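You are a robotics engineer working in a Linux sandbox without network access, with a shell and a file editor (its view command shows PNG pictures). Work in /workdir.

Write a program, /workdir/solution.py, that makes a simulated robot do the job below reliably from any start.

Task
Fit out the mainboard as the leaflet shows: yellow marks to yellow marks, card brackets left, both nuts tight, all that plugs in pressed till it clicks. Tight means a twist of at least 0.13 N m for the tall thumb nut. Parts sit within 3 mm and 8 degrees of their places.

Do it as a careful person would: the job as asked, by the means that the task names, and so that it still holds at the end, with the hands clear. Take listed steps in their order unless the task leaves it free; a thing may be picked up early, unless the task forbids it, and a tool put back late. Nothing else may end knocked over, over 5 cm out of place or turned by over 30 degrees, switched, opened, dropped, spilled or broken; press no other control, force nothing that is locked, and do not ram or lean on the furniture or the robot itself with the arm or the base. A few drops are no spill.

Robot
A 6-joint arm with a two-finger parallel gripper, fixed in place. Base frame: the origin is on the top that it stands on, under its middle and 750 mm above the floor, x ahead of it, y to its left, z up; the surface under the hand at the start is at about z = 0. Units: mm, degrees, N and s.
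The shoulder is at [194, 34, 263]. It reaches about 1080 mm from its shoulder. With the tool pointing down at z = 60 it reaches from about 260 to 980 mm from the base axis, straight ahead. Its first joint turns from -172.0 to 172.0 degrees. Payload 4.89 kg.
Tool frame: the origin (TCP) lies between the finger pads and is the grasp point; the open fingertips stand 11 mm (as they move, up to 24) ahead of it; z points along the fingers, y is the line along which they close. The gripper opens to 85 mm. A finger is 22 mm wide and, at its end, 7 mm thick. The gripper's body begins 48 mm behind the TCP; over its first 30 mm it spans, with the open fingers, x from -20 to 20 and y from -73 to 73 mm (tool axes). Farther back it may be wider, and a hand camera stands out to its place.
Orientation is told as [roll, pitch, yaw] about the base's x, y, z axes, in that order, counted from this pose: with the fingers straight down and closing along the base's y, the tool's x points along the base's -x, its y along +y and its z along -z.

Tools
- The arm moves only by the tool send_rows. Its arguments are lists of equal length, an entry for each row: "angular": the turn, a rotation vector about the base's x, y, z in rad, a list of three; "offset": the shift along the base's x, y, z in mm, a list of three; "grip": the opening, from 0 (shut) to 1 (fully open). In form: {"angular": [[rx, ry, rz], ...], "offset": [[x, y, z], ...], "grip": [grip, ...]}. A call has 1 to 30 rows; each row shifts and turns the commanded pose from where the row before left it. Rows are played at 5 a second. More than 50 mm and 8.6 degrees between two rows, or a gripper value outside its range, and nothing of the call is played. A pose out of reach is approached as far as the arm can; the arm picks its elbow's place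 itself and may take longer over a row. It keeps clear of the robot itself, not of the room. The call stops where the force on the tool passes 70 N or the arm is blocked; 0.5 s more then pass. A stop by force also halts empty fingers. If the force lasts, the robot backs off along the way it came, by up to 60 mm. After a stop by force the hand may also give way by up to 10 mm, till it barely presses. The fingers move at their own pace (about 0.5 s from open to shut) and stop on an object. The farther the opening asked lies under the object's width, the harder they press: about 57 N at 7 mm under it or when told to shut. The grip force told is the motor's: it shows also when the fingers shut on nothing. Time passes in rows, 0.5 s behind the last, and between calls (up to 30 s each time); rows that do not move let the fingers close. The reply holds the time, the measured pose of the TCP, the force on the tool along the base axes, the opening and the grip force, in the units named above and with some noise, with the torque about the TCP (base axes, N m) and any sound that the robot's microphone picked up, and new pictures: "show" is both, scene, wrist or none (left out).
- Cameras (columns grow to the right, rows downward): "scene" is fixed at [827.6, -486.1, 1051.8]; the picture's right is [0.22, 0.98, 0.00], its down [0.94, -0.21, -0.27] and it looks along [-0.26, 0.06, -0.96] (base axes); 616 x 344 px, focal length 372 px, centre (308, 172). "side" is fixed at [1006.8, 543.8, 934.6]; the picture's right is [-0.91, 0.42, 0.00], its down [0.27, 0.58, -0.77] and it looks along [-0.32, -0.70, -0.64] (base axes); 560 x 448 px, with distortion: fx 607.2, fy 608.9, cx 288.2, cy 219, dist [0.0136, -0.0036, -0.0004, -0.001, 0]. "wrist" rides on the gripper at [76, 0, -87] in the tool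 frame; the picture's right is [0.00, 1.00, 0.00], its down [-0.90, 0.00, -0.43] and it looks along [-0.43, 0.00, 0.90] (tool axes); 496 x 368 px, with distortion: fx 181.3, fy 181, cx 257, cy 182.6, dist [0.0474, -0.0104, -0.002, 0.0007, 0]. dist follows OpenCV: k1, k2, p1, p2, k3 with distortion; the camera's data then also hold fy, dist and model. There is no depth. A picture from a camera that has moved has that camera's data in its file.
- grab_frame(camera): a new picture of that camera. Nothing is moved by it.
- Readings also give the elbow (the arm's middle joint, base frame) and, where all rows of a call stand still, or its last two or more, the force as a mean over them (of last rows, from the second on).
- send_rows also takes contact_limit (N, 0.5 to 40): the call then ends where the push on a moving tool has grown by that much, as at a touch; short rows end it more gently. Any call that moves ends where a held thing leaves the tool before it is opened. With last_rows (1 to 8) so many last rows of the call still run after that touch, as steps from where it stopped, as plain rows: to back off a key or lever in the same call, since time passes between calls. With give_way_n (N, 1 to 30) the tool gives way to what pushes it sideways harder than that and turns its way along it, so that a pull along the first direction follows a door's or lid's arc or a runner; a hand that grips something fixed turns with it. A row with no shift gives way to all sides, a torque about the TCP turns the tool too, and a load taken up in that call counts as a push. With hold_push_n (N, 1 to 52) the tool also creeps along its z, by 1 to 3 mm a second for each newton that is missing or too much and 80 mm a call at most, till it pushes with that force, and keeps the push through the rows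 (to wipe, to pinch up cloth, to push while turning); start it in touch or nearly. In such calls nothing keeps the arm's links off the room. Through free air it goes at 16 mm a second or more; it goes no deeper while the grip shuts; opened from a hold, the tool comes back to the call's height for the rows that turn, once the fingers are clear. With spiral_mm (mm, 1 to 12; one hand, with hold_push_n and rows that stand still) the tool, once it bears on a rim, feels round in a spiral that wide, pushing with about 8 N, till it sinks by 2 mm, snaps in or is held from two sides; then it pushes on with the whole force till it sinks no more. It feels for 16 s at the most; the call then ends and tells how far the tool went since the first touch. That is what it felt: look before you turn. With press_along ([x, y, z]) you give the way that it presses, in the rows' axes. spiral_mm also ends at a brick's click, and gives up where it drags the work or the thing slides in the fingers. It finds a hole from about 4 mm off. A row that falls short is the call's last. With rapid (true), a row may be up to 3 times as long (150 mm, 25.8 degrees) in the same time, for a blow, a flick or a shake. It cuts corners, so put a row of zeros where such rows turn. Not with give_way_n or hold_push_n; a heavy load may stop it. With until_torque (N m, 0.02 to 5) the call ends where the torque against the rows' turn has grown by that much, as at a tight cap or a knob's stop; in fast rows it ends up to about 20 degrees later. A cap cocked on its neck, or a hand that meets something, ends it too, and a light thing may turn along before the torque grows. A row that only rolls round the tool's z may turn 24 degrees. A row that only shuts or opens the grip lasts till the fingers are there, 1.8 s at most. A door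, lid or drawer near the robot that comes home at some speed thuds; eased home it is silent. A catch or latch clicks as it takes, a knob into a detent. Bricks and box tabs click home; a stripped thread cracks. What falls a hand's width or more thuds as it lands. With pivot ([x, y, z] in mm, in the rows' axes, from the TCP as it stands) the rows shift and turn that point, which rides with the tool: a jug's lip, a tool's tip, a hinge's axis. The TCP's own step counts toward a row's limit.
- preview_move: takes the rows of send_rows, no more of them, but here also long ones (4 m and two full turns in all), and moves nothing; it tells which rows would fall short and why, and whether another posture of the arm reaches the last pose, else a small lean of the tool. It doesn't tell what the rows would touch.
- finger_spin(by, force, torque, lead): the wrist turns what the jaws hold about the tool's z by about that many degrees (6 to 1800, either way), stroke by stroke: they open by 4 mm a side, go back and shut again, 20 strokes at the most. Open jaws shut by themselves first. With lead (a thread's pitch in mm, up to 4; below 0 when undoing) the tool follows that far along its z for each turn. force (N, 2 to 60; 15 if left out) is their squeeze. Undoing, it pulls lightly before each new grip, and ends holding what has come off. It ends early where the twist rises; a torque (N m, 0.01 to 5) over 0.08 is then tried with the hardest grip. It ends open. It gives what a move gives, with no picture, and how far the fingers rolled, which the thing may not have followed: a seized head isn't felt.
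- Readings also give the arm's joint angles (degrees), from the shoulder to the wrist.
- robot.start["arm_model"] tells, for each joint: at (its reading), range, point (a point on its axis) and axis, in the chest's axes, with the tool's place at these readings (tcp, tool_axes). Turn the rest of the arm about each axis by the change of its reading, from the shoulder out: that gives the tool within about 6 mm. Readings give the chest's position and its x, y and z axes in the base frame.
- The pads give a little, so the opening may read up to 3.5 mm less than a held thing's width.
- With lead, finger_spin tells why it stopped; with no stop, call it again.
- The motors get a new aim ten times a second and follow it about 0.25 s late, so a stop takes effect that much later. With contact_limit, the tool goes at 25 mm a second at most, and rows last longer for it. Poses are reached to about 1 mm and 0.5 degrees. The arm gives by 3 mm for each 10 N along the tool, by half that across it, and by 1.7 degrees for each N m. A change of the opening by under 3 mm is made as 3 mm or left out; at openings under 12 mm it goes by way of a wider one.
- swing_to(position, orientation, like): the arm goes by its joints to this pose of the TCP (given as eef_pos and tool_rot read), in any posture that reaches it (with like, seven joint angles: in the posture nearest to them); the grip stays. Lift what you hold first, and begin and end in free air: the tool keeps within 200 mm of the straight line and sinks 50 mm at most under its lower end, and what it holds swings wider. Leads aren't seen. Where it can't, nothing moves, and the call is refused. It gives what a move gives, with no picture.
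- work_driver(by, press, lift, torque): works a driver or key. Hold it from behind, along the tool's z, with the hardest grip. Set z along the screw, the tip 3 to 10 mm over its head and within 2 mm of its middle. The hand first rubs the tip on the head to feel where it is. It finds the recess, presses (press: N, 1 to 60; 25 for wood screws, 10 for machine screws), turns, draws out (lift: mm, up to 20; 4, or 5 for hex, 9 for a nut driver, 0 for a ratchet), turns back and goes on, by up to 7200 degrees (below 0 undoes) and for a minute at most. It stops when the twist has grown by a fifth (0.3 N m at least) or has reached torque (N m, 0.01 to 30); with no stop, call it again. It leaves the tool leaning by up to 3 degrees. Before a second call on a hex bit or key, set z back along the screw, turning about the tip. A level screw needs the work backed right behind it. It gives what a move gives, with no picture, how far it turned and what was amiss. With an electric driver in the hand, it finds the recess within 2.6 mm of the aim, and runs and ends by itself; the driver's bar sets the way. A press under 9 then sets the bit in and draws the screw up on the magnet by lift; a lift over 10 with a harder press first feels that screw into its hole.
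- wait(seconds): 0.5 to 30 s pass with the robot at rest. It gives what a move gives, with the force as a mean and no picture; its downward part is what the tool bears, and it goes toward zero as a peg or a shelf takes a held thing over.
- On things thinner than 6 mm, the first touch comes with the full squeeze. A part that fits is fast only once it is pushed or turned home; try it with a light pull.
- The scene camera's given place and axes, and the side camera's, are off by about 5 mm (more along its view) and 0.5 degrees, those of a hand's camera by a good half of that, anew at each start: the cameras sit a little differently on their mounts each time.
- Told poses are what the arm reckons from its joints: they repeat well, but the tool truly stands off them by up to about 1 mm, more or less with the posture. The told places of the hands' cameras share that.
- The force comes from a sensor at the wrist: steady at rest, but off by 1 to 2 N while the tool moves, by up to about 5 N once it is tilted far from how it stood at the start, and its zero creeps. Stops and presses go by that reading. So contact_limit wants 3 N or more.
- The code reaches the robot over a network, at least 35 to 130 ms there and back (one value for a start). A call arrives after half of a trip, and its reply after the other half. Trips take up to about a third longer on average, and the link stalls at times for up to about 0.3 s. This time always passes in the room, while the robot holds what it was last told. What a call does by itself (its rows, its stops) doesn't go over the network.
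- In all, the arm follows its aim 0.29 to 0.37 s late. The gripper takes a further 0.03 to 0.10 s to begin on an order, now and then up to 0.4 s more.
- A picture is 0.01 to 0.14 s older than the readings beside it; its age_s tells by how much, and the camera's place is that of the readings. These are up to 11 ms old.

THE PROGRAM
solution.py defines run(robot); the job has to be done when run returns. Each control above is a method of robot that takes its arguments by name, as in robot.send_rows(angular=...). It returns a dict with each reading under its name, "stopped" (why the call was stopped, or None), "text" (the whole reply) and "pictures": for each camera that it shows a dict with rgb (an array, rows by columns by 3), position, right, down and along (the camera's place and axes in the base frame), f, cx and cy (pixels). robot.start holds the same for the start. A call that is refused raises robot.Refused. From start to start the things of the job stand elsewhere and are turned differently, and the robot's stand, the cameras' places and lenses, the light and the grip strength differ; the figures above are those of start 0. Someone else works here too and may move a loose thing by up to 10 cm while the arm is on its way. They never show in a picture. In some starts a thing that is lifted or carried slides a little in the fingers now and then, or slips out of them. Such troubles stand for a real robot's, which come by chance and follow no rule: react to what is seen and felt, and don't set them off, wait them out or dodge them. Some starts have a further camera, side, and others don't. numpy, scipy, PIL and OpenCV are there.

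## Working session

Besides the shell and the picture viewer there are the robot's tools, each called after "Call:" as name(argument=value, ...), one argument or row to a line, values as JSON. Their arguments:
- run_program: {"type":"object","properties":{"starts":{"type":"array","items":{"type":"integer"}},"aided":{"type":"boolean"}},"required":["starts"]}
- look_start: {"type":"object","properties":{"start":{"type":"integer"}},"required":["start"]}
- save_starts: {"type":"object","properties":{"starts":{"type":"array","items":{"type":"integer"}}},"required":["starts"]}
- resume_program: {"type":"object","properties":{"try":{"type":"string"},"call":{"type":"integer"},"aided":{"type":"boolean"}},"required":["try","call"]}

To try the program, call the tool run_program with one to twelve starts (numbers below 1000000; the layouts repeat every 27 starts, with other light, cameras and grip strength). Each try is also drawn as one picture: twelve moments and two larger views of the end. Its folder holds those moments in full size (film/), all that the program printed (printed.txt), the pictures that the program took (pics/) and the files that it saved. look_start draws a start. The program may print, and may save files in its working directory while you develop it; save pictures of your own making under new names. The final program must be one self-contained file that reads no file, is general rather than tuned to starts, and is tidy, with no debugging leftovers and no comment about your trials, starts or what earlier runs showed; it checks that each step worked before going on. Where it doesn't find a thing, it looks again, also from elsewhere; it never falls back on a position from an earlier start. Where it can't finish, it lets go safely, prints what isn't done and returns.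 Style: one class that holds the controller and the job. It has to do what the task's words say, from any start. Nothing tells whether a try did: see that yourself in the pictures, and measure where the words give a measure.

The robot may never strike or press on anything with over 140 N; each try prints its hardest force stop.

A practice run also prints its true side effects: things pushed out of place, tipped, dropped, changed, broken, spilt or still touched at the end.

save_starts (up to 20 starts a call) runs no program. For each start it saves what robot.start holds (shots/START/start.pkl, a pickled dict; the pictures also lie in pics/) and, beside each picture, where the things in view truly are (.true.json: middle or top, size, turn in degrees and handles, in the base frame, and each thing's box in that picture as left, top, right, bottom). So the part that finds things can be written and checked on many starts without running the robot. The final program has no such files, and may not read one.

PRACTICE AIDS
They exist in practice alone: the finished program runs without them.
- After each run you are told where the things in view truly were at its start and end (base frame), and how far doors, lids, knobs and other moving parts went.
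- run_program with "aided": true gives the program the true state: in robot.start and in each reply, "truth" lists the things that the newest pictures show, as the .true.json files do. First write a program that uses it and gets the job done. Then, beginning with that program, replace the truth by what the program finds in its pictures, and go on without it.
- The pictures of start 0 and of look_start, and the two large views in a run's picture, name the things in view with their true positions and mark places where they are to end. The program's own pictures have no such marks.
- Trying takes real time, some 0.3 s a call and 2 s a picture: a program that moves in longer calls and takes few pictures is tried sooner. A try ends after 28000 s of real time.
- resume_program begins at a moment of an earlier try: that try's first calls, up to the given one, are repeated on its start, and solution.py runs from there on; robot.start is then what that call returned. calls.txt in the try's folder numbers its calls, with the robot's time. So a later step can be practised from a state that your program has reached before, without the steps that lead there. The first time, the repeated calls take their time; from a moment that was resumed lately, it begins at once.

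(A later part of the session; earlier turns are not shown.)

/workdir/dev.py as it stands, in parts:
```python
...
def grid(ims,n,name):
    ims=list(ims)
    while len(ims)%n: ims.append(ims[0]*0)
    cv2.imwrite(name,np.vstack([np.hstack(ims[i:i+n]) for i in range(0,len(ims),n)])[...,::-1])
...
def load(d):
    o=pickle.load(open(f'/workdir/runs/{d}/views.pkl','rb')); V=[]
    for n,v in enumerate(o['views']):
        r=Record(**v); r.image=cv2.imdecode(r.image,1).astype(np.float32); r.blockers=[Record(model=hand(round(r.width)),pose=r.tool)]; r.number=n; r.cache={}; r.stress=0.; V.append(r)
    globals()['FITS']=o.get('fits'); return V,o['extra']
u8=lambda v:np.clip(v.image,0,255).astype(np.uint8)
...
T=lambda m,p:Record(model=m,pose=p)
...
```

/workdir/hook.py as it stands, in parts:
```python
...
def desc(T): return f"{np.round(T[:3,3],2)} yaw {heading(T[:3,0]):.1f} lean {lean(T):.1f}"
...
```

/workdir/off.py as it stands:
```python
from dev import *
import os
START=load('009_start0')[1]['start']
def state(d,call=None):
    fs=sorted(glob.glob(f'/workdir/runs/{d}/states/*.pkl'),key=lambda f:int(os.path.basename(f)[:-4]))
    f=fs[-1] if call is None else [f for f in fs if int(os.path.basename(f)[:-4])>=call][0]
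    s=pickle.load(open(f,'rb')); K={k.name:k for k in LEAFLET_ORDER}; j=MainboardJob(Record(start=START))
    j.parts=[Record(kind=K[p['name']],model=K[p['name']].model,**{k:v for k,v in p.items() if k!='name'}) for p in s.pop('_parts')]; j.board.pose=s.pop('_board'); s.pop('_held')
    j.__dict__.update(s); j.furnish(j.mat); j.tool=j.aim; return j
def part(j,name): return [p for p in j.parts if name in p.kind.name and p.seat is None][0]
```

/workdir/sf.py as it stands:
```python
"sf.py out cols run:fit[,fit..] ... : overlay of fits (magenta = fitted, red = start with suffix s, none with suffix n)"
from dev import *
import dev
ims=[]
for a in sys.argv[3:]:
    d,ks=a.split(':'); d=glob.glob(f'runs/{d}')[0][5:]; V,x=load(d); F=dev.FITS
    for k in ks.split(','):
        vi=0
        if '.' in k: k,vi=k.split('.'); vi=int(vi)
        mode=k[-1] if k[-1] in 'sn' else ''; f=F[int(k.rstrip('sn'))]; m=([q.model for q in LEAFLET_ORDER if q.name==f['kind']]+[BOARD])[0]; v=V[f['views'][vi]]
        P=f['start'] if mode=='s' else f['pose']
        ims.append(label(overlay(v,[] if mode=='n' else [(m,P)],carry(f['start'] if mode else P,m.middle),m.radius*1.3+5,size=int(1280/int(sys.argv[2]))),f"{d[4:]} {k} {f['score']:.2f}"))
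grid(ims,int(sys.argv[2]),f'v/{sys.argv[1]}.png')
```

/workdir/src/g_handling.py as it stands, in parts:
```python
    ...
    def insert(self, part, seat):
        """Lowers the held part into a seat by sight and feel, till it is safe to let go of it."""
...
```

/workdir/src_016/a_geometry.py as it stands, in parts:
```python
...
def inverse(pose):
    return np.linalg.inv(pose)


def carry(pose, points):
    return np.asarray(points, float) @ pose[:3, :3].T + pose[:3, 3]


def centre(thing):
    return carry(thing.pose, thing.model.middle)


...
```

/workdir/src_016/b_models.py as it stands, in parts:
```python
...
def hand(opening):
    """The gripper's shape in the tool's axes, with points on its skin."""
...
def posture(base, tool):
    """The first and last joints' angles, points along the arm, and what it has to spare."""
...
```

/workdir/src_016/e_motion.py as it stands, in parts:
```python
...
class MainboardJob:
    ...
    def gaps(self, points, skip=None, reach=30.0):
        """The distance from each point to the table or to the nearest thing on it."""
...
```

View /workdir/v/a.png

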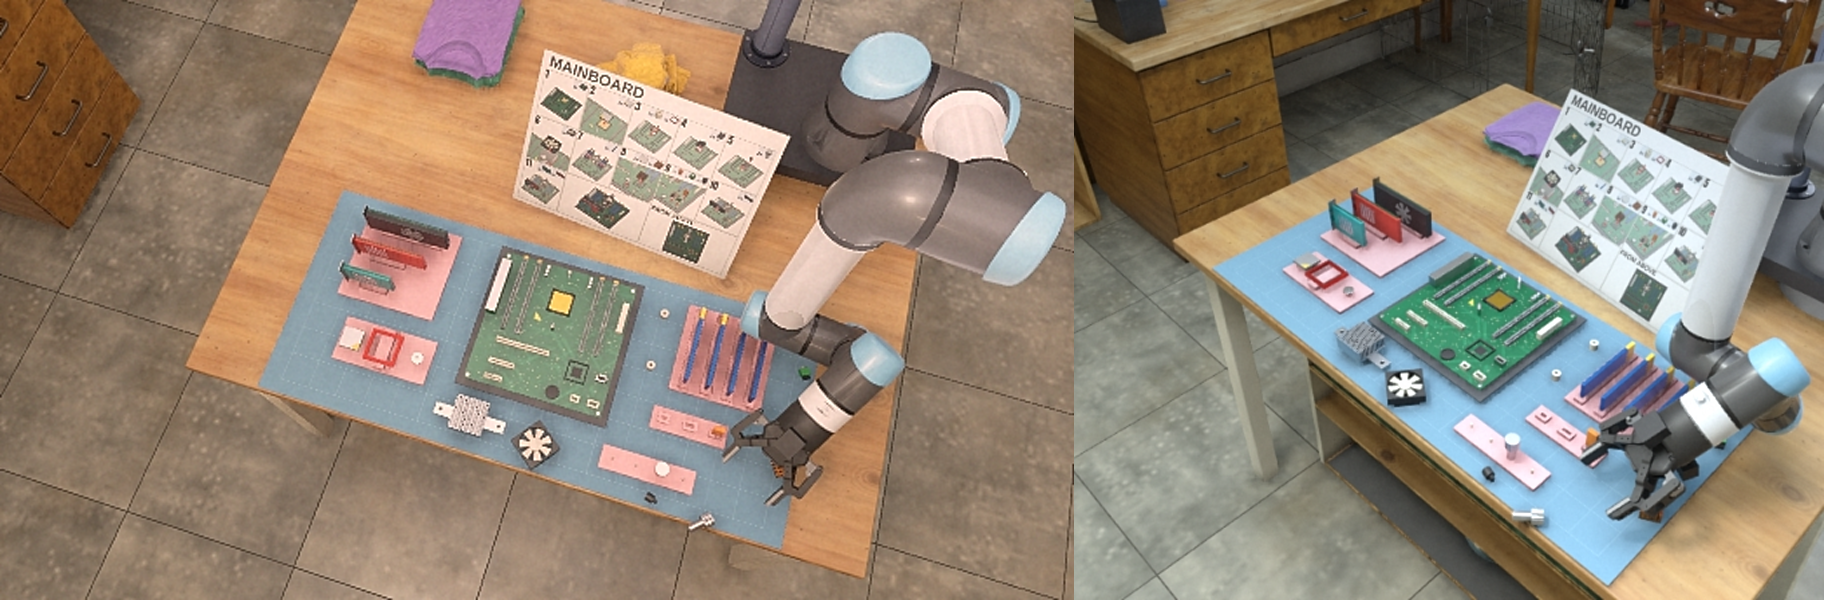

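```bash
cd /workdir; python lg.py '016_start8' 'boot|network' 0 | cut -c1-165; python lg.py '016_start15' '.' 0 | cut -c1-165
```

```text
##### 016_start8
527 ===== boot stick
529 < plan_for cpu 3133
529 > pick boot stick at [314.3 -90.5 29.4] lean 1 tilt 1 w 9.0 area 360 room 36.9
535 FORCED DROP boot stick [184. -70. 64.]
536 SETBACK the held thing left the tool
538 > find_again boot stick
544 > inspect boot stick at [253. -112.9 11.7] lean 101
547 < inspect 0.6 lean 102 TE [0.2 -0.1 0.2] tilt 101 yaw 152.0 (est 151)
547 < plan_for cpu 3139
547 > pick boot stick at [253.4 -112.6 12.] lean 102 tilt 32 ROUGH w 44.0 area 31 room 2.0
551 > set_down at [370. -172. 15.4] lean 90 w 44.0
552 inhand 553 boot stick v [468] s0.74 n144 [0,0.2,-1.4,-2.5,-0.1,-0.2] lean 90.3
554 {cl: 3.5} -> TOUCH [113.2 265.2 -4.7] [69.5 -69.6 -69.5] F [-0.4,2.1,3.1] w 44.0 ,'hardest press of base,trunk or arm so far': '122 N','stops so far': 2
556 > inspect boot stick at [370.6 -149.6 9.2] lean 90
559 < inspect 0.8 lean 90 TE [-0.9 -0.2 1.2] tilt 90 yaw 179.0 (est -99)
559 < plan_for cpu 3140
559 > pick boot stick at [371.5 -150.7 8.] lean 90 tilt 45 w 9.0 area 76 room 2.2
565 inhand 556 boot stick v [473] s0.78 n46 [0,2.8,-6.4,7.2,0,0] lean 7.2
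569 < line_up [0 1.3 11.1] [0. 0.2 -0.3]
570 touch [-0.4 1.6 0.7] [0. 0.2 -0.3] F [-1.7,1.5,2.5] w 8.9 ,'hardest press of base,trunk or arm so far': '122 N','stops so far': 2
571 {push: 30} [0 1.2 0.1] [-2. -0.3 -0.5] F [-6.0,5.8,29.4] w 8.9 'hardest press of base,trunk or arm so far': '122 N','stops so far': 2
574 inhand 558 boot stick v [474] s0.80 n43 [0,-2.4,0,-6.3,0,0] lean 6.4
576 < line_up [0 1.5 11.3] [0 -0.1 -0.]
577 touch [-0.1 0.7 1.0] [-0.2 0 -0.1] F [-1.4,0,2.2] w 8.9 ,'hardest press of base,trunk or arm so far': '122 N','stops so far': 2
578 {push: 10.8,sp: 4} -> SANK [-1.0 0.9 -4.8] [-2.6 -0.9 0.7] F [-0.5,0.7,2.1] w 9.2 'hardest press of base,trunk or arm so far': '122 N','stops so far': 2
580 inhand 560 boot stick v [475] s0.72 n44 [0,3.1,1.7,6.5,0,0] lean 6.7
582 < line_up [0 1.2 11.2] [0. 0.1 0.]
583 touch [-0.3 1.1 2.0] [0. 0.1 0.] F [-1.8,1.3,1.9] w 8.9 ,'hardest press of base,trunk or arm so far': '122 N','stops so far': 2
584 {push: 11.0,sp: 5} -> SANK [0.2 5.1 -2.0] [-2.3 -1.1 -0.3] F [-1.7,1.2,1.7] w 8.9 'hardest press of base,trunk or arm so far': '122 N','stops so far': 2
585 {push: 30} [0.4 4.6 -2.5] [-3.9 -1.3 -0.4] F [-5.7,4.7,28.9] w 8.9 'hardest press of base,trunk or arm so far': '122 N','stops so far': 2
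588 inhand 562 boot stick v [476] s0.65 n44 [0,-0.1,0.2,0.2,0,0] lean 0.1
589 < line_up [0 1.1 11.4] [0. 0.1 0.2]
590 touch [-0.4 1.2 1.6] [0. 0.1 0.2] F [-1.2,1.9,2.7] w 8.9 ,'hardest press of base,trunk or arm so far': '122 N','stops so far': 2
591 {push: 10.9,sp: 5} -> SANK [0.7 5.1 -2.5] [-2. 0.4 -1.] F [-2.8,1.5,2.9] w 9.2 'hardest press of base,trunk or arm so far': '122 N','stops so far': 2
592 {push: 29.9} [0.8 4.3 -2.7] [-3.6 0.5 -1.2] F [-7.8,4.6,28.3] w 9.2 'hardest press of base,trunk or arm so far': '122 N','stops so far': 2
595 inhand 564 boot stick v [477] s0.81 n33 [0,-8.5,-4.3,-17.4,0,0] lean 17.5
597 < line_up [0.3 0.9 11.1] [0 0.2 -0.1]
598 {cl: 4} [0.4 0.7 -4.0] [-0.2 0.2 -0.1] F [-0.7,1.4,5.1] w 8.9 ,'hardest press of base,trunk or arm so far': '122 N','stops so far': 2
599 {push: 29.7} [0.8 0.5 -4.0] [-0.9 0.2 -0.] F [-8.4,5.9,29.2] w 9.2 'hardest press of base,trunk or arm so far': '122 N','stops so far': 2
602 > press_home seat z 23.5 top+tip 91.40
604 {cl: 4} [605.4,-293.2,86.5] F [1.5,1.6,1.2] w 0 ,'hardest press of base,trunk or arm so far': '122 N','stops so far': 2
605 < press_home height -4.9 cl False
605 > inspect boot stick at [106.4 -58.4 39.7] lean 0 K
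610 < inspect 0.7 lean 103 TE [-1. -0.8 0.1] tilt 103 yaw -90 (est 86)
610 SETBACK it is not home
611 < plan_for cpu 3172
611 > pick boot stick at [81.1 -56.6 30.] lean 103 tilt 0 ROUGH w 9.0 area 232 room 4.3
615 > set_down at [370. -128. 9.] lean 90 w 8.9
616 inhand 570 boot stick v [484] s0.65 n65 [0.8,0.1,-0.5,0,0.2,-0.1] lean 90.2
618 {cl: 3.5} -> TOUCH [690.2,-29.7,35.1] F [2.2,-0.1,2.3] w 8.9 ,'hardest press of base,trunk or arm so far': '122 N','stops so far': 2
620 > inspect boot stick at [369.8 -149.8 9.1] lean 90
623 < inspect 0.7 lean 91 TE [0.4 -0.4 1.] tilt 90 yaw 179.0 (est 170)
623 < plan_for cpu 3172
623 > pick boot stick at [369.7 -149.3 8.2] lean 91 tilt 55 w 9.0 area 185 room 1.2
629 inhand 573 boot stick v [489] s0.77 n51 [0,-2.2,-1.8,-4.0,0,0] lean 3.9
631 < line_up [0.1 -0.1 11.4] [-0.1 0.1 0.]
632 touch [-0.2 -1.1 7.7] [-0.4 0.2 -0.] F [-0.4,-1.8,1.7] w 8.9 ,'hardest press of base,trunk or arm so far': '122 N','stops so far': 2
633 {push: 10.6,sp: 3} -> SANK [-0.3 -1.4 2.1] [1.1 0.1 -0.8] F [-0.7,1.8,2.3] w 8.9 'hardest press of base,trunk or arm so far': '122 N','stops so far': 2
634 {push: 29.6} [0 -1.6 -2.4] [0.1 0.2 -0.9] F [-6.6,4.1,28.3] w 8.9 HEARD: 'snap','hardest press of base,trunk or arm so far': '122 N','stops so far': 2
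637 < make_sure HOME TE [0.2 -1. -0.6] tilt 0 yaw 89.0 (est -90)
637 ===== network card
639 < plan_for cpu 3176
639 > pick network card at [-333.5 -11.1 45.8] lean 3 tilt 3 w 8.7 area 506 room 53.4
645 FORCED DROP network card [-76. -114. 75.]
646 SETBACK the held thing left the tool
648 > find_again network card
650 > inspect network card at [-164.5 -96.5 25.2] lean 81
653 < inspect 0.7 lean 26 TE [0. -0.3 0.2] tilt 26 yaw 88.0 (est 88)
653 < plan_for cpu 3252
653 > pick network card at [-149.4 -91.5 45.9] lean 26 tilt 26 w 8.7 area 506 room 50.6
658 inhand 583 network card v [499] s0.69 n152 [0,0.2,-0.1,-0.1,0,0.1] lean 0.1
661 < line_up [-0.6 -0.7 9.6] [0 -0.1 -0.]
662 touch [-0.3 -0.8 0.1] [0 -0.1 -0.] F [1.3,2.0,1.4] w 8.9 ,'hardest press of base,trunk or arm so far': '122 N','stops so far': 2
663 {push: 29.1} [-0.2 -1.1 -0.1] [0 0. -0.] F [-4.3,6.1,28.8] w 8.9 'hardest press of base,trunk or arm so far': '122 N','stops so far': 2
665 {push: 43.1} [-0.5 -0.9 -1.2] [0 0. -0.] F [-9.9,12.8,44.5] w 8.9 HEARD: 'snap','hardest press of base,trunk or arm so far': '122 N','stops so far': 2
668 < make_sure HOME TE [0.3 -0.1 -0.5] tilt 0 yaw 90 (est 90)
##### 016_start15
42 ===== beeper
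44 < plan_for cpu 28
44 > pick beeper at [372. -95. 7.1] lean 91 tilt 37 w 15.0 area 36 room 1.4
45 > inspect beeper at [372. -95. 7.1] lean 91
48 < inspect 0.7 lean 92 TE [0.5 1. 0.4] tilt 91 yaw -178.0 (est -166)
48 SETBACK it is not where it was
49 < plan_for cpu 30
49 > pick beeper at [371.9 -94.8 7.] lean 92 tilt 47 w 15.0 area 62 room 0.9
51 {cl: 6} -> TOUCH [692.3,-1.6,33.3] F [-1.7,-1.1,-0.9] w 23.2
52 > inspect beeper at [371.9 -95.4 7.] lean 92
55 < inspect 0.7 lean 92 TE [0.4 0.8 0.4] tilt 91 yaw -178.0 (est 9)
55 SETBACK the fingers met something
56 < plan_for cpu 32
56 > pick beeper at [372. -94.9 7.] lean 92 tilt 38 w 15.0 area 28 room 1.6
57 > inspect beeper at [372. -94.9 7.] lean 92
60 < inspect 0.7 lean 91 TE [0.5 0.9 0.4] tilt 91 yaw -178.0 (est 5)
60 SETBACK it is not where it was
61 < plan_for cpu 33
61 > pick beeper at [372. -94.8 7.] lean 91 tilt 46 w 15.0 area 62 room 0.9
63 {cl: 6} -> TOUCH [692.1,-1.2,33.2] F [-2.2,-1.2,-1.0] w 22.8
64 > inspect beeper at [372. -95.3 7.] lean 91
67 < inspect 0.7 lean 91 TE [0.4 0.8 0.5] tilt 91 yaw -178.0 (est -175)
67 SETBACK the fingers met something
68 < plan_for cpu 36
68 > pick beeper at [372.1 -95. 6.9] lean 91 tilt 37 w 15.0 area 30 room 1.6
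69 > inspect beeper at [372.1 -95. 6.9] lean 91
72 < inspect 0.7 lean 93 TE [0.5 0.8 0.3] tilt 91 yaw -178.0 (est -161)
72 SETBACK it is not where it was
73 < plan_for cpu 37
73 > pick beeper at [372. -94.8 7.1] lean 93 tilt 54 w 15.0 area 40 room 0.9
75 {cl: 6} -> TOUCH [691.6,-5.1,35.6] F [-1.4,-1.7,-1.2] w 23.2
76 > inspect beeper at [372. -95.4 7.1] lean 93
79 < inspect 0.7 lean 91 TE [0.2 0.6 0.5] tilt 91 yaw -178.0 (est 6)
79 SETBACK the fingers met something
80 < plan_for cpu 39
80 > pick beeper at [372.3 -95.2 6.9] lean 91 tilt 40 w 15.0 area 16 room 1.2
84 > set_down at [385. -140. 0.4] lean 0 w 14.4
86 inhand 65 beeper v [65] s0.87 n52 [0.2,-0.4,-6.5,0,0,0] lean 0.2
88 {cl: 3.5} -> TOUCH [752.4,9.2,30.9] F [-1.5,-2.5,-0.9] w 14.4
90 > inspect beeper at [385. -139.8 10.5] lean 0 K
93 < inspect 0.6 lean 0 TE [0.4 0.9 1.1] tilt 0 yaw -40 (est 150)
93 < plan_for cpu 46
93 > pick beeper at [383.2 -139.9 10.3] lean 0 tilt 0 w 15.0 area 69 room 14.8
98 inhand 68 beeper v [70] s0.50 n67 [0,0,0,0,0,0] lean 0.1
99 < line_up [0 0.2 8.4] [0. -0.1 0.]
100 touch [-0.1 0 5.7] [0. -0.1 0.] F [-0.3,0.2,0.3] w 14.8
101 {push: 9.0,sp: 3} -> SANK [-0.2 0 5.3] [0.2 -0.8 0.8] F [0.1,0.4,0.8] w 14.8
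102 {push: 28.0} [0.1 0 4.8] [0.3 -0.7 0.9] F [-8.5,5.2,27.1] w 14.8
105 {push: 28.0} [0.1 -0.3 -0.6] [0.2 -0.8 5.6] F [-5.2,6.5,25.3] w 14.8 HEARD: 'snap'
108 < make_sure HOME TE [-0.4 -0.2 -0.2] tilt 1 yaw -94.0 (est 90)
108 ===== coin cell
110 < plan_for cpu 61
110 > pick coin cell at [-208.2 -115.2 19.7] lean 0 tilt 0 w 20 area 24 room 4.0
116 FORCED DROP coin cell [6. -105. 38.]
117 SETBACK the held thing left the tool
119 > find_again coin cell
121 > inspect coin cell at [-53.2 -108.8 19.7] lean 4
126 plus side up True
126 < inspect 0.5 lean 15
126 < plan_for cpu 75
126 > pick coin cell at [-53.9 -108.5 20.] lean 15 tilt 12 w 20 area 8 room 0.3
131 inhand 81 coin cell v [82] s0.39 n75 [0,0,0,0,0,0] lean 0.2
134 < line_up [-0.3 -0.3 6.] [-0.1 0.1 0.1]
135 touch [-0.6 -0.1 1.1] [-0.1 0.1 0.1] F [0.8,-0.4,0.7] w 19.6
137 > press_home seat z 24.3 top+tip 51.40
139 touch [700.9,-324.0,53.6] F [0.3,0.1,1.2] w 0
140 {push: 30.4} [700.8,-323.7,52.0] F [-8.2,6.5,29.0] w 0 HEARD: 'snap'
142 < press_home height 0.9 cl True
142 < make_sure HOME
142 ===== memory stick
144 < plan_for cpu 78
144 > pick memory stick at [318.9 44.8 25.6] lean 0 tilt 0 w 6.8 area 341 room 33.7
150 FORCED DROP memory stick [-58. 48. 75.]
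151 SETBACK the held thing left the tool
153 > find_again memory stick
155 > inspect memory stick at [-30. 36.2 25.5] lean 95
160 < inspect 0.7 lean 95 TE [-0.1 -0.1 0.1] tilt 94 yaw -51.0 (est -57)
160 < plan_for cpu 112
160 > pick memory stick at [-29.8 36.3 25.2] lean 95 tilt 5 w 35.5 area 26 room 1.9
164 > set_down at [192.7 -4.9 66.5] lean 90 w 35.9
165 inhand 91 memory stick v [94] s0.72 n270 [0.1,0.1,-1.0,0.4,-0.7,0] lean 90.3
167 {cl: 3.5} -> TOUCH [54.8 250.7 48.1] [69.4 69.2 -68.7] F [0.4,-3.8,3.8] w 35.9
169 > inspect memory stick at [175.3 -5.8 66.6] lean 90 K
172 < inspect 0.7 lean 90 TE [0.8 0.4 1.3] tilt 90 yaw 2.0 (est 2)
172 < plan_for cpu 115
172 > pick memory stick at [175.9 -5.7 66.] lean 90 tilt 90 w 6.8 area 341 room 8.4
177 inhand 94 memory stick v [99] s0.65 n76 [-0.2,0,-0.1,0,-0.4,0] lean 0.4
179 < line_up [0.2 0 9.0] [0.1 0.1 -0.3]
180 touch [0.6 0.1 6.2] [0.1 0.1 -0.3] F [0.5,0.6,0.7] w 6.8
181 {push: 9.4,sp: 3} -> SANK [0.2 0.2 5.6] [-0.3 -2.3 0.2] F [1.1,-0.1,0.5] w 6.8
182 {push: 28.4} [0.3 0 2.8] [-0.1 -2.8 0.3] F [-5.8,6.8,29.2] w 6.8
184 {cl: 3.5} -> TOUCH [0.3 0 2.8] [-0.3 -2.8 0.3] F [-1.2,0.1,5.8] w 6.8
186 {cl: 3.5} -> TOUCH [0.3 0 2.8] [0.1 -2.8 0.3] F [-0.7,1.6,6.7] w 6.8
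187 < is_caught True
188 {push: 42.4} [0.4 -0.3 2.2] [-0.2 -2.3 0.3] F [-6.3,11.0,41.8] w 6.8
191 > press_home seat z 23.3 top+tip 82.70
193 touch [547.3,-413.4,85.9] F [-0.2,-0.4,1.9] w 0
194 {push: 30.9} [548.9,-415.0,82.2] F [-1.9,2.4,31.1] w 0 HEARD: 'snap'
196 < press_home height -0.4 cl True
196 < make_sure HOME TE [0.5 0. -0.1] tilt 0 yaw 90 (est 90)
196 ===== network card
198 < plan_for cpu 118
198 > pick network card at [-333.3 -11.2 46.] lean 2 tilt 2 w 8.7 area 506 room 20.1
204 FORCED DROP network card [-180. -73. 77.]
205 SETBACK the held thing left the tool
207 > find_again network card
209 > inspect network card at [-166.7 -38.5 59.] lean 116
212 < inspect 0.6 lean 70 TE [1.5 -2.4 -4.7] tilt 67 yaw 79.0 (est -101)
212 < plan_for cpu 194
212 > pick network card at [-228.9 -75.2 25.] lean 70 tilt 34 w 56.0 area 20 room 1.1
216 > set_down at [345. -129.7 46.7] lean 90 w 56.0
218 inhand 103 network card v [109] s0.52 n347 [1.4,-0.9,1.5,-2.7,-4.9,0] lean 90
220 {cl: 3.5} -> TOUCH [22.2 417.7 30.1] [30.4 110.3 110.8] F [2.2,2.3,3.6] w 56.0
222 > inspect network card at [380.2 -144.6 43.] lean 90 K
225 < inspect 0.6 lean 91 TE [2.7 4.6 -6.1] tilt 90 yaw 170 (est 170)
225 < plan_for cpu 242
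225 > pick network card at [377.7 -181.7 17.5] lean 91 tilt 31 w 64.0 area 41 room 1.2
228 SETBACK the grip has the wrong width
230 > find_again network card
236 > inspect network card at [390.6 -185.2 10.8] lean 90
239 < inspect 0.7 lean 90 TE [0 0.7 0.6] tilt 90 yaw 166.0 (est 166)
239 < plan_for cpu 272
239 > pick network card at [390.6 -185.3 10.8] lean 90 tilt 32 w 64.0 area 44 room 0.9
243 > set_down at [354. -117.7 38.9] lean 90 w 64.0
244 inhand 111 network card v [124] s0.68 n269 [-0.5,0.4,-1.4,0.5,0.8,0] lean 89.9
246 {cl: 3.5} -> TOUCH [725.2,29.3,51.5] F [2.5,1.8,2.9] w 64.0
248 > inspect network card at [385.5 -139.5 43.] lean 90 K
251 < inspect 0.7 lean 90 TE [0.4 0.2 0.1] tilt 90 yaw 5.0 (est 69)
251 < plan_for cpu 274
251 > pick network card at [384.9 -139.9 43.3] lean 90 tilt 54 w 8.7 area 438 room 29.4
257 inhand 114 network card v [129] s0.80 n118 [0.1,-1.8,-0.4,0.2,0,0.1] lean 0.3
261 < line_up [0.6 -0.6 9.7] [-0.1 0.1 0.1]
262 touch [0.6 -0.7 0.8] [-0.1 0.1 0.1] F [-1.3,-0.7,-0.7] w 8.7
263 {push: 26.7} [0.7 -1.4 0.3] [0.4 0.1 0.2] F [-4.2,1.4,26.5] w 8.7
265 {push: 40.7} [0.6 -1.2 -0.6] [0.6 -0.1 0.2] F [-10.2,7.3,41.4] w 8.7 HEARD: 'snap'
268 < make_sure HOME TE [0.2 0.9 -0.3] tilt 0 yaw 90 (est 90)
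268 ===== beeper
270 < plan_for cpu 466
270 > pick beeper at [71.3 -104.9 27.6] lean 0 tilt 48 w 15.0 area 38 room 3.7
274 > set_down at [161.1 -125.2 11.5] lean 90 w 14.4
275 {} [720.1,-218.9,99.7] F [-0.5,-2.0,0.6] w 23.2 ,HEARD: 'thud'
276 FORCED DROP beeper [138. -116. 67.]
277 SETBACK the held thing left the tool
```

```bash
cd /workdir
python lg.py '016_start15' 'beeper' 1 | sed -n 2,22p | cut -c1-165; cat > tmp/c15.py <<'E'
import sys; sys.path.insert(0,'/workdir')
from off import *
V,x=load('016_start15'); j=state('016_start15',1)
for v in V:
    if v.call in (45,50,57,62,74): print(v.number,v.call,desc(v.tool),v.width, (v.tool[:3,2]).round(2), v.tool[:3,0].round(2))
v=[v for v in V if v.call==50][0]; T=v.tool.copy(); T[:3,3]=692.3,-1.6,33.3
sk=hand(23).skin; p=part(j,'beeper'); g=j.gaps(carry(T,sk),p); o=np.argsort(g)[:6]; print(g[o].round(1),sk[o].round(),carry(inverse(j.mat)@T,sk[o]).round())
b=part(j,'boot'); print('boot in tool',carry(inverse(T)@b.pose,b.model.corners).round()); print('beeper',carry(inverse(T),centre(p)).round(1))
a=posture(j.base,T); print(j.gaps(a.spine,reach=90).round())
grid([u8(V[k]) for k in [v.number for v in V if v.call in (45,50)]],2,'v/a.png')
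E
OMP_NUM_THREADS=1 python tmp/c15.py
```

```text
42 ===== beeper
44 < plan_for cpu 28
44 > pick beeper at [372. -95. 7.1] lean 91 tilt 37 w 15.0 area 36 room 1.4
45 #52 beeper v [40] s00 n0 m00 e00 c00 [0,-2.0,0,0,0,0] lean 91.0
45 > inspect beeper at [372. -95. 7.1] lean 91
48 #53 beeper v [41,42,43] s0.78 n419 m0.74 e0.35 c0.68 [-0.1,-0.1,0,-11.3,-177.0,-4.4] lean 91.9
48 < inspect 0.7 lean 92 TE [0.5 1. 0.4] tilt 91 yaw -178.0 (est -166)
48 SETBACK it is not where it was
49 < plan_for cpu 30
49 > pick beeper at [371.9 -94.8 7.] lean 92 tilt 47 w 15.0 area 62 room 0.9
50 #54 beeper v [44] s0.81 n97 m0.75 e0.33 c0.73 [0.5,0,0,0,0,0] lean 91.9
51 {cl: 6} -> TOUCH [692.3,-1.6,33.3] F [-1.7,-1.1,-0.9] w 23.2
52 > inspect beeper at [371.9 -95.4 7.] lean 92
55 #55 beeper v [45,46,47] s0.78 n459 m0.70 e0.34 c0.57 [-0.4,0.1,0,10.9,177.9,5.4] lean 91.6
55 < inspect 0.7 lean 92 TE [0.4 0.8 0.4] tilt 91 yaw -178.0 (est 9)
55 SETBACK the fingers met something
56 < plan_for cpu 32
56 > pick beeper at [372. -94.9 7.] lean 92 tilt 38 w 15.0 area 28 room 1.6
57 #56 beeper v [48] s00 n0 m00 e00 c00 [0,-2.0,0,0,0,0] lean 91.6
57 > inspect beeper at [372. -94.9 7.] lean 92
60 #57 beeper v [49,50,51] s0.76 n434 m0.72 e0.35 c0.69 [-0.1,0,0,-0.2,-1.2,-0.6] lean 91.4
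40 45 [692.2   2.6  70.3] yaw -93.6 lean 143.0 45.2 [ 0.04  0.6  -0.8 ] [-0.05 -0.8  -0.6 ]
44 50 [689.6 -25.5  54.5] yaw 86.0 lean 133.2 45.2 [ 0.05  0.73 -0.68] [0.05 0.68 0.73]
48 57 [692.    2.4  71.6] yaw -93.2 lean 142.3 44.8 [ 0.04  0.61 -0.79] [-0.04 -0.79 -0.61]
52 62 [689.6 -25.3  55.1] yaw 86.2 lean 133.4 44.8 [ 0.04  0.73 -0.69] [0.05 0.69 0.73]
60 74 [689.7 -29.   52.4] yaw 86.2 lean 126.1 45.2 [ 0.05  0.81 -0.59] [0.04 0.59 0.81]
[0.  3.2 3.3 3.3 3.3 3.3] [[-20.  -7. -44.]
 [-11.  18.  24.]
 [-11.  15.  24.]
 [-11.  12.  24.]
 [-11. -12.  24.]
 [-11. -15.  24.]] [[ 309.  -85.   44.]
 [ 363. -114.    3.]
 [ 363. -110.    3.]
 [ 363. -107.    3.]
 [ 365.  -84.    3.]
 [ 365.  -80.    3.]]
boot in tool [[-38.  -5. -11.]
 [-29.  -5. -19.]
 [-46.  -4. -20.]
 [-37.  -4. -28.]
 [-46.   0. -20.]
 [-37.   0. -28.]
 [-38.  -0. -11.]
 [-29.  -0. -19.]
 [-27.  -7. -17.]
 [ -4.  -8. -39.]
 [-40.  -6. -30.]
 [-16.  -6. -52.]
 [-39.   3. -30.]
 [-16.   3. -52.]
 [-27.   2. -17.]
 [ -4.   1. -39.]]
beeper [-2.9 -0.9 27.1]
[151. 172. 192. 213. 213. 199. 199. 213. 226. 239. 239. 239. 239. 239.
 239. 239. 239. 239. 271. 302. 334. 366. 397. 429. 461. 492. 524. 556.]
```

```bash
cd /workdir; OMP_NUM_THREADS=1 python sf.py a 5 016_start8:556s,556,558s,558,560,562,564,573s,573,556n && echo ok
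```

```text
ok
```

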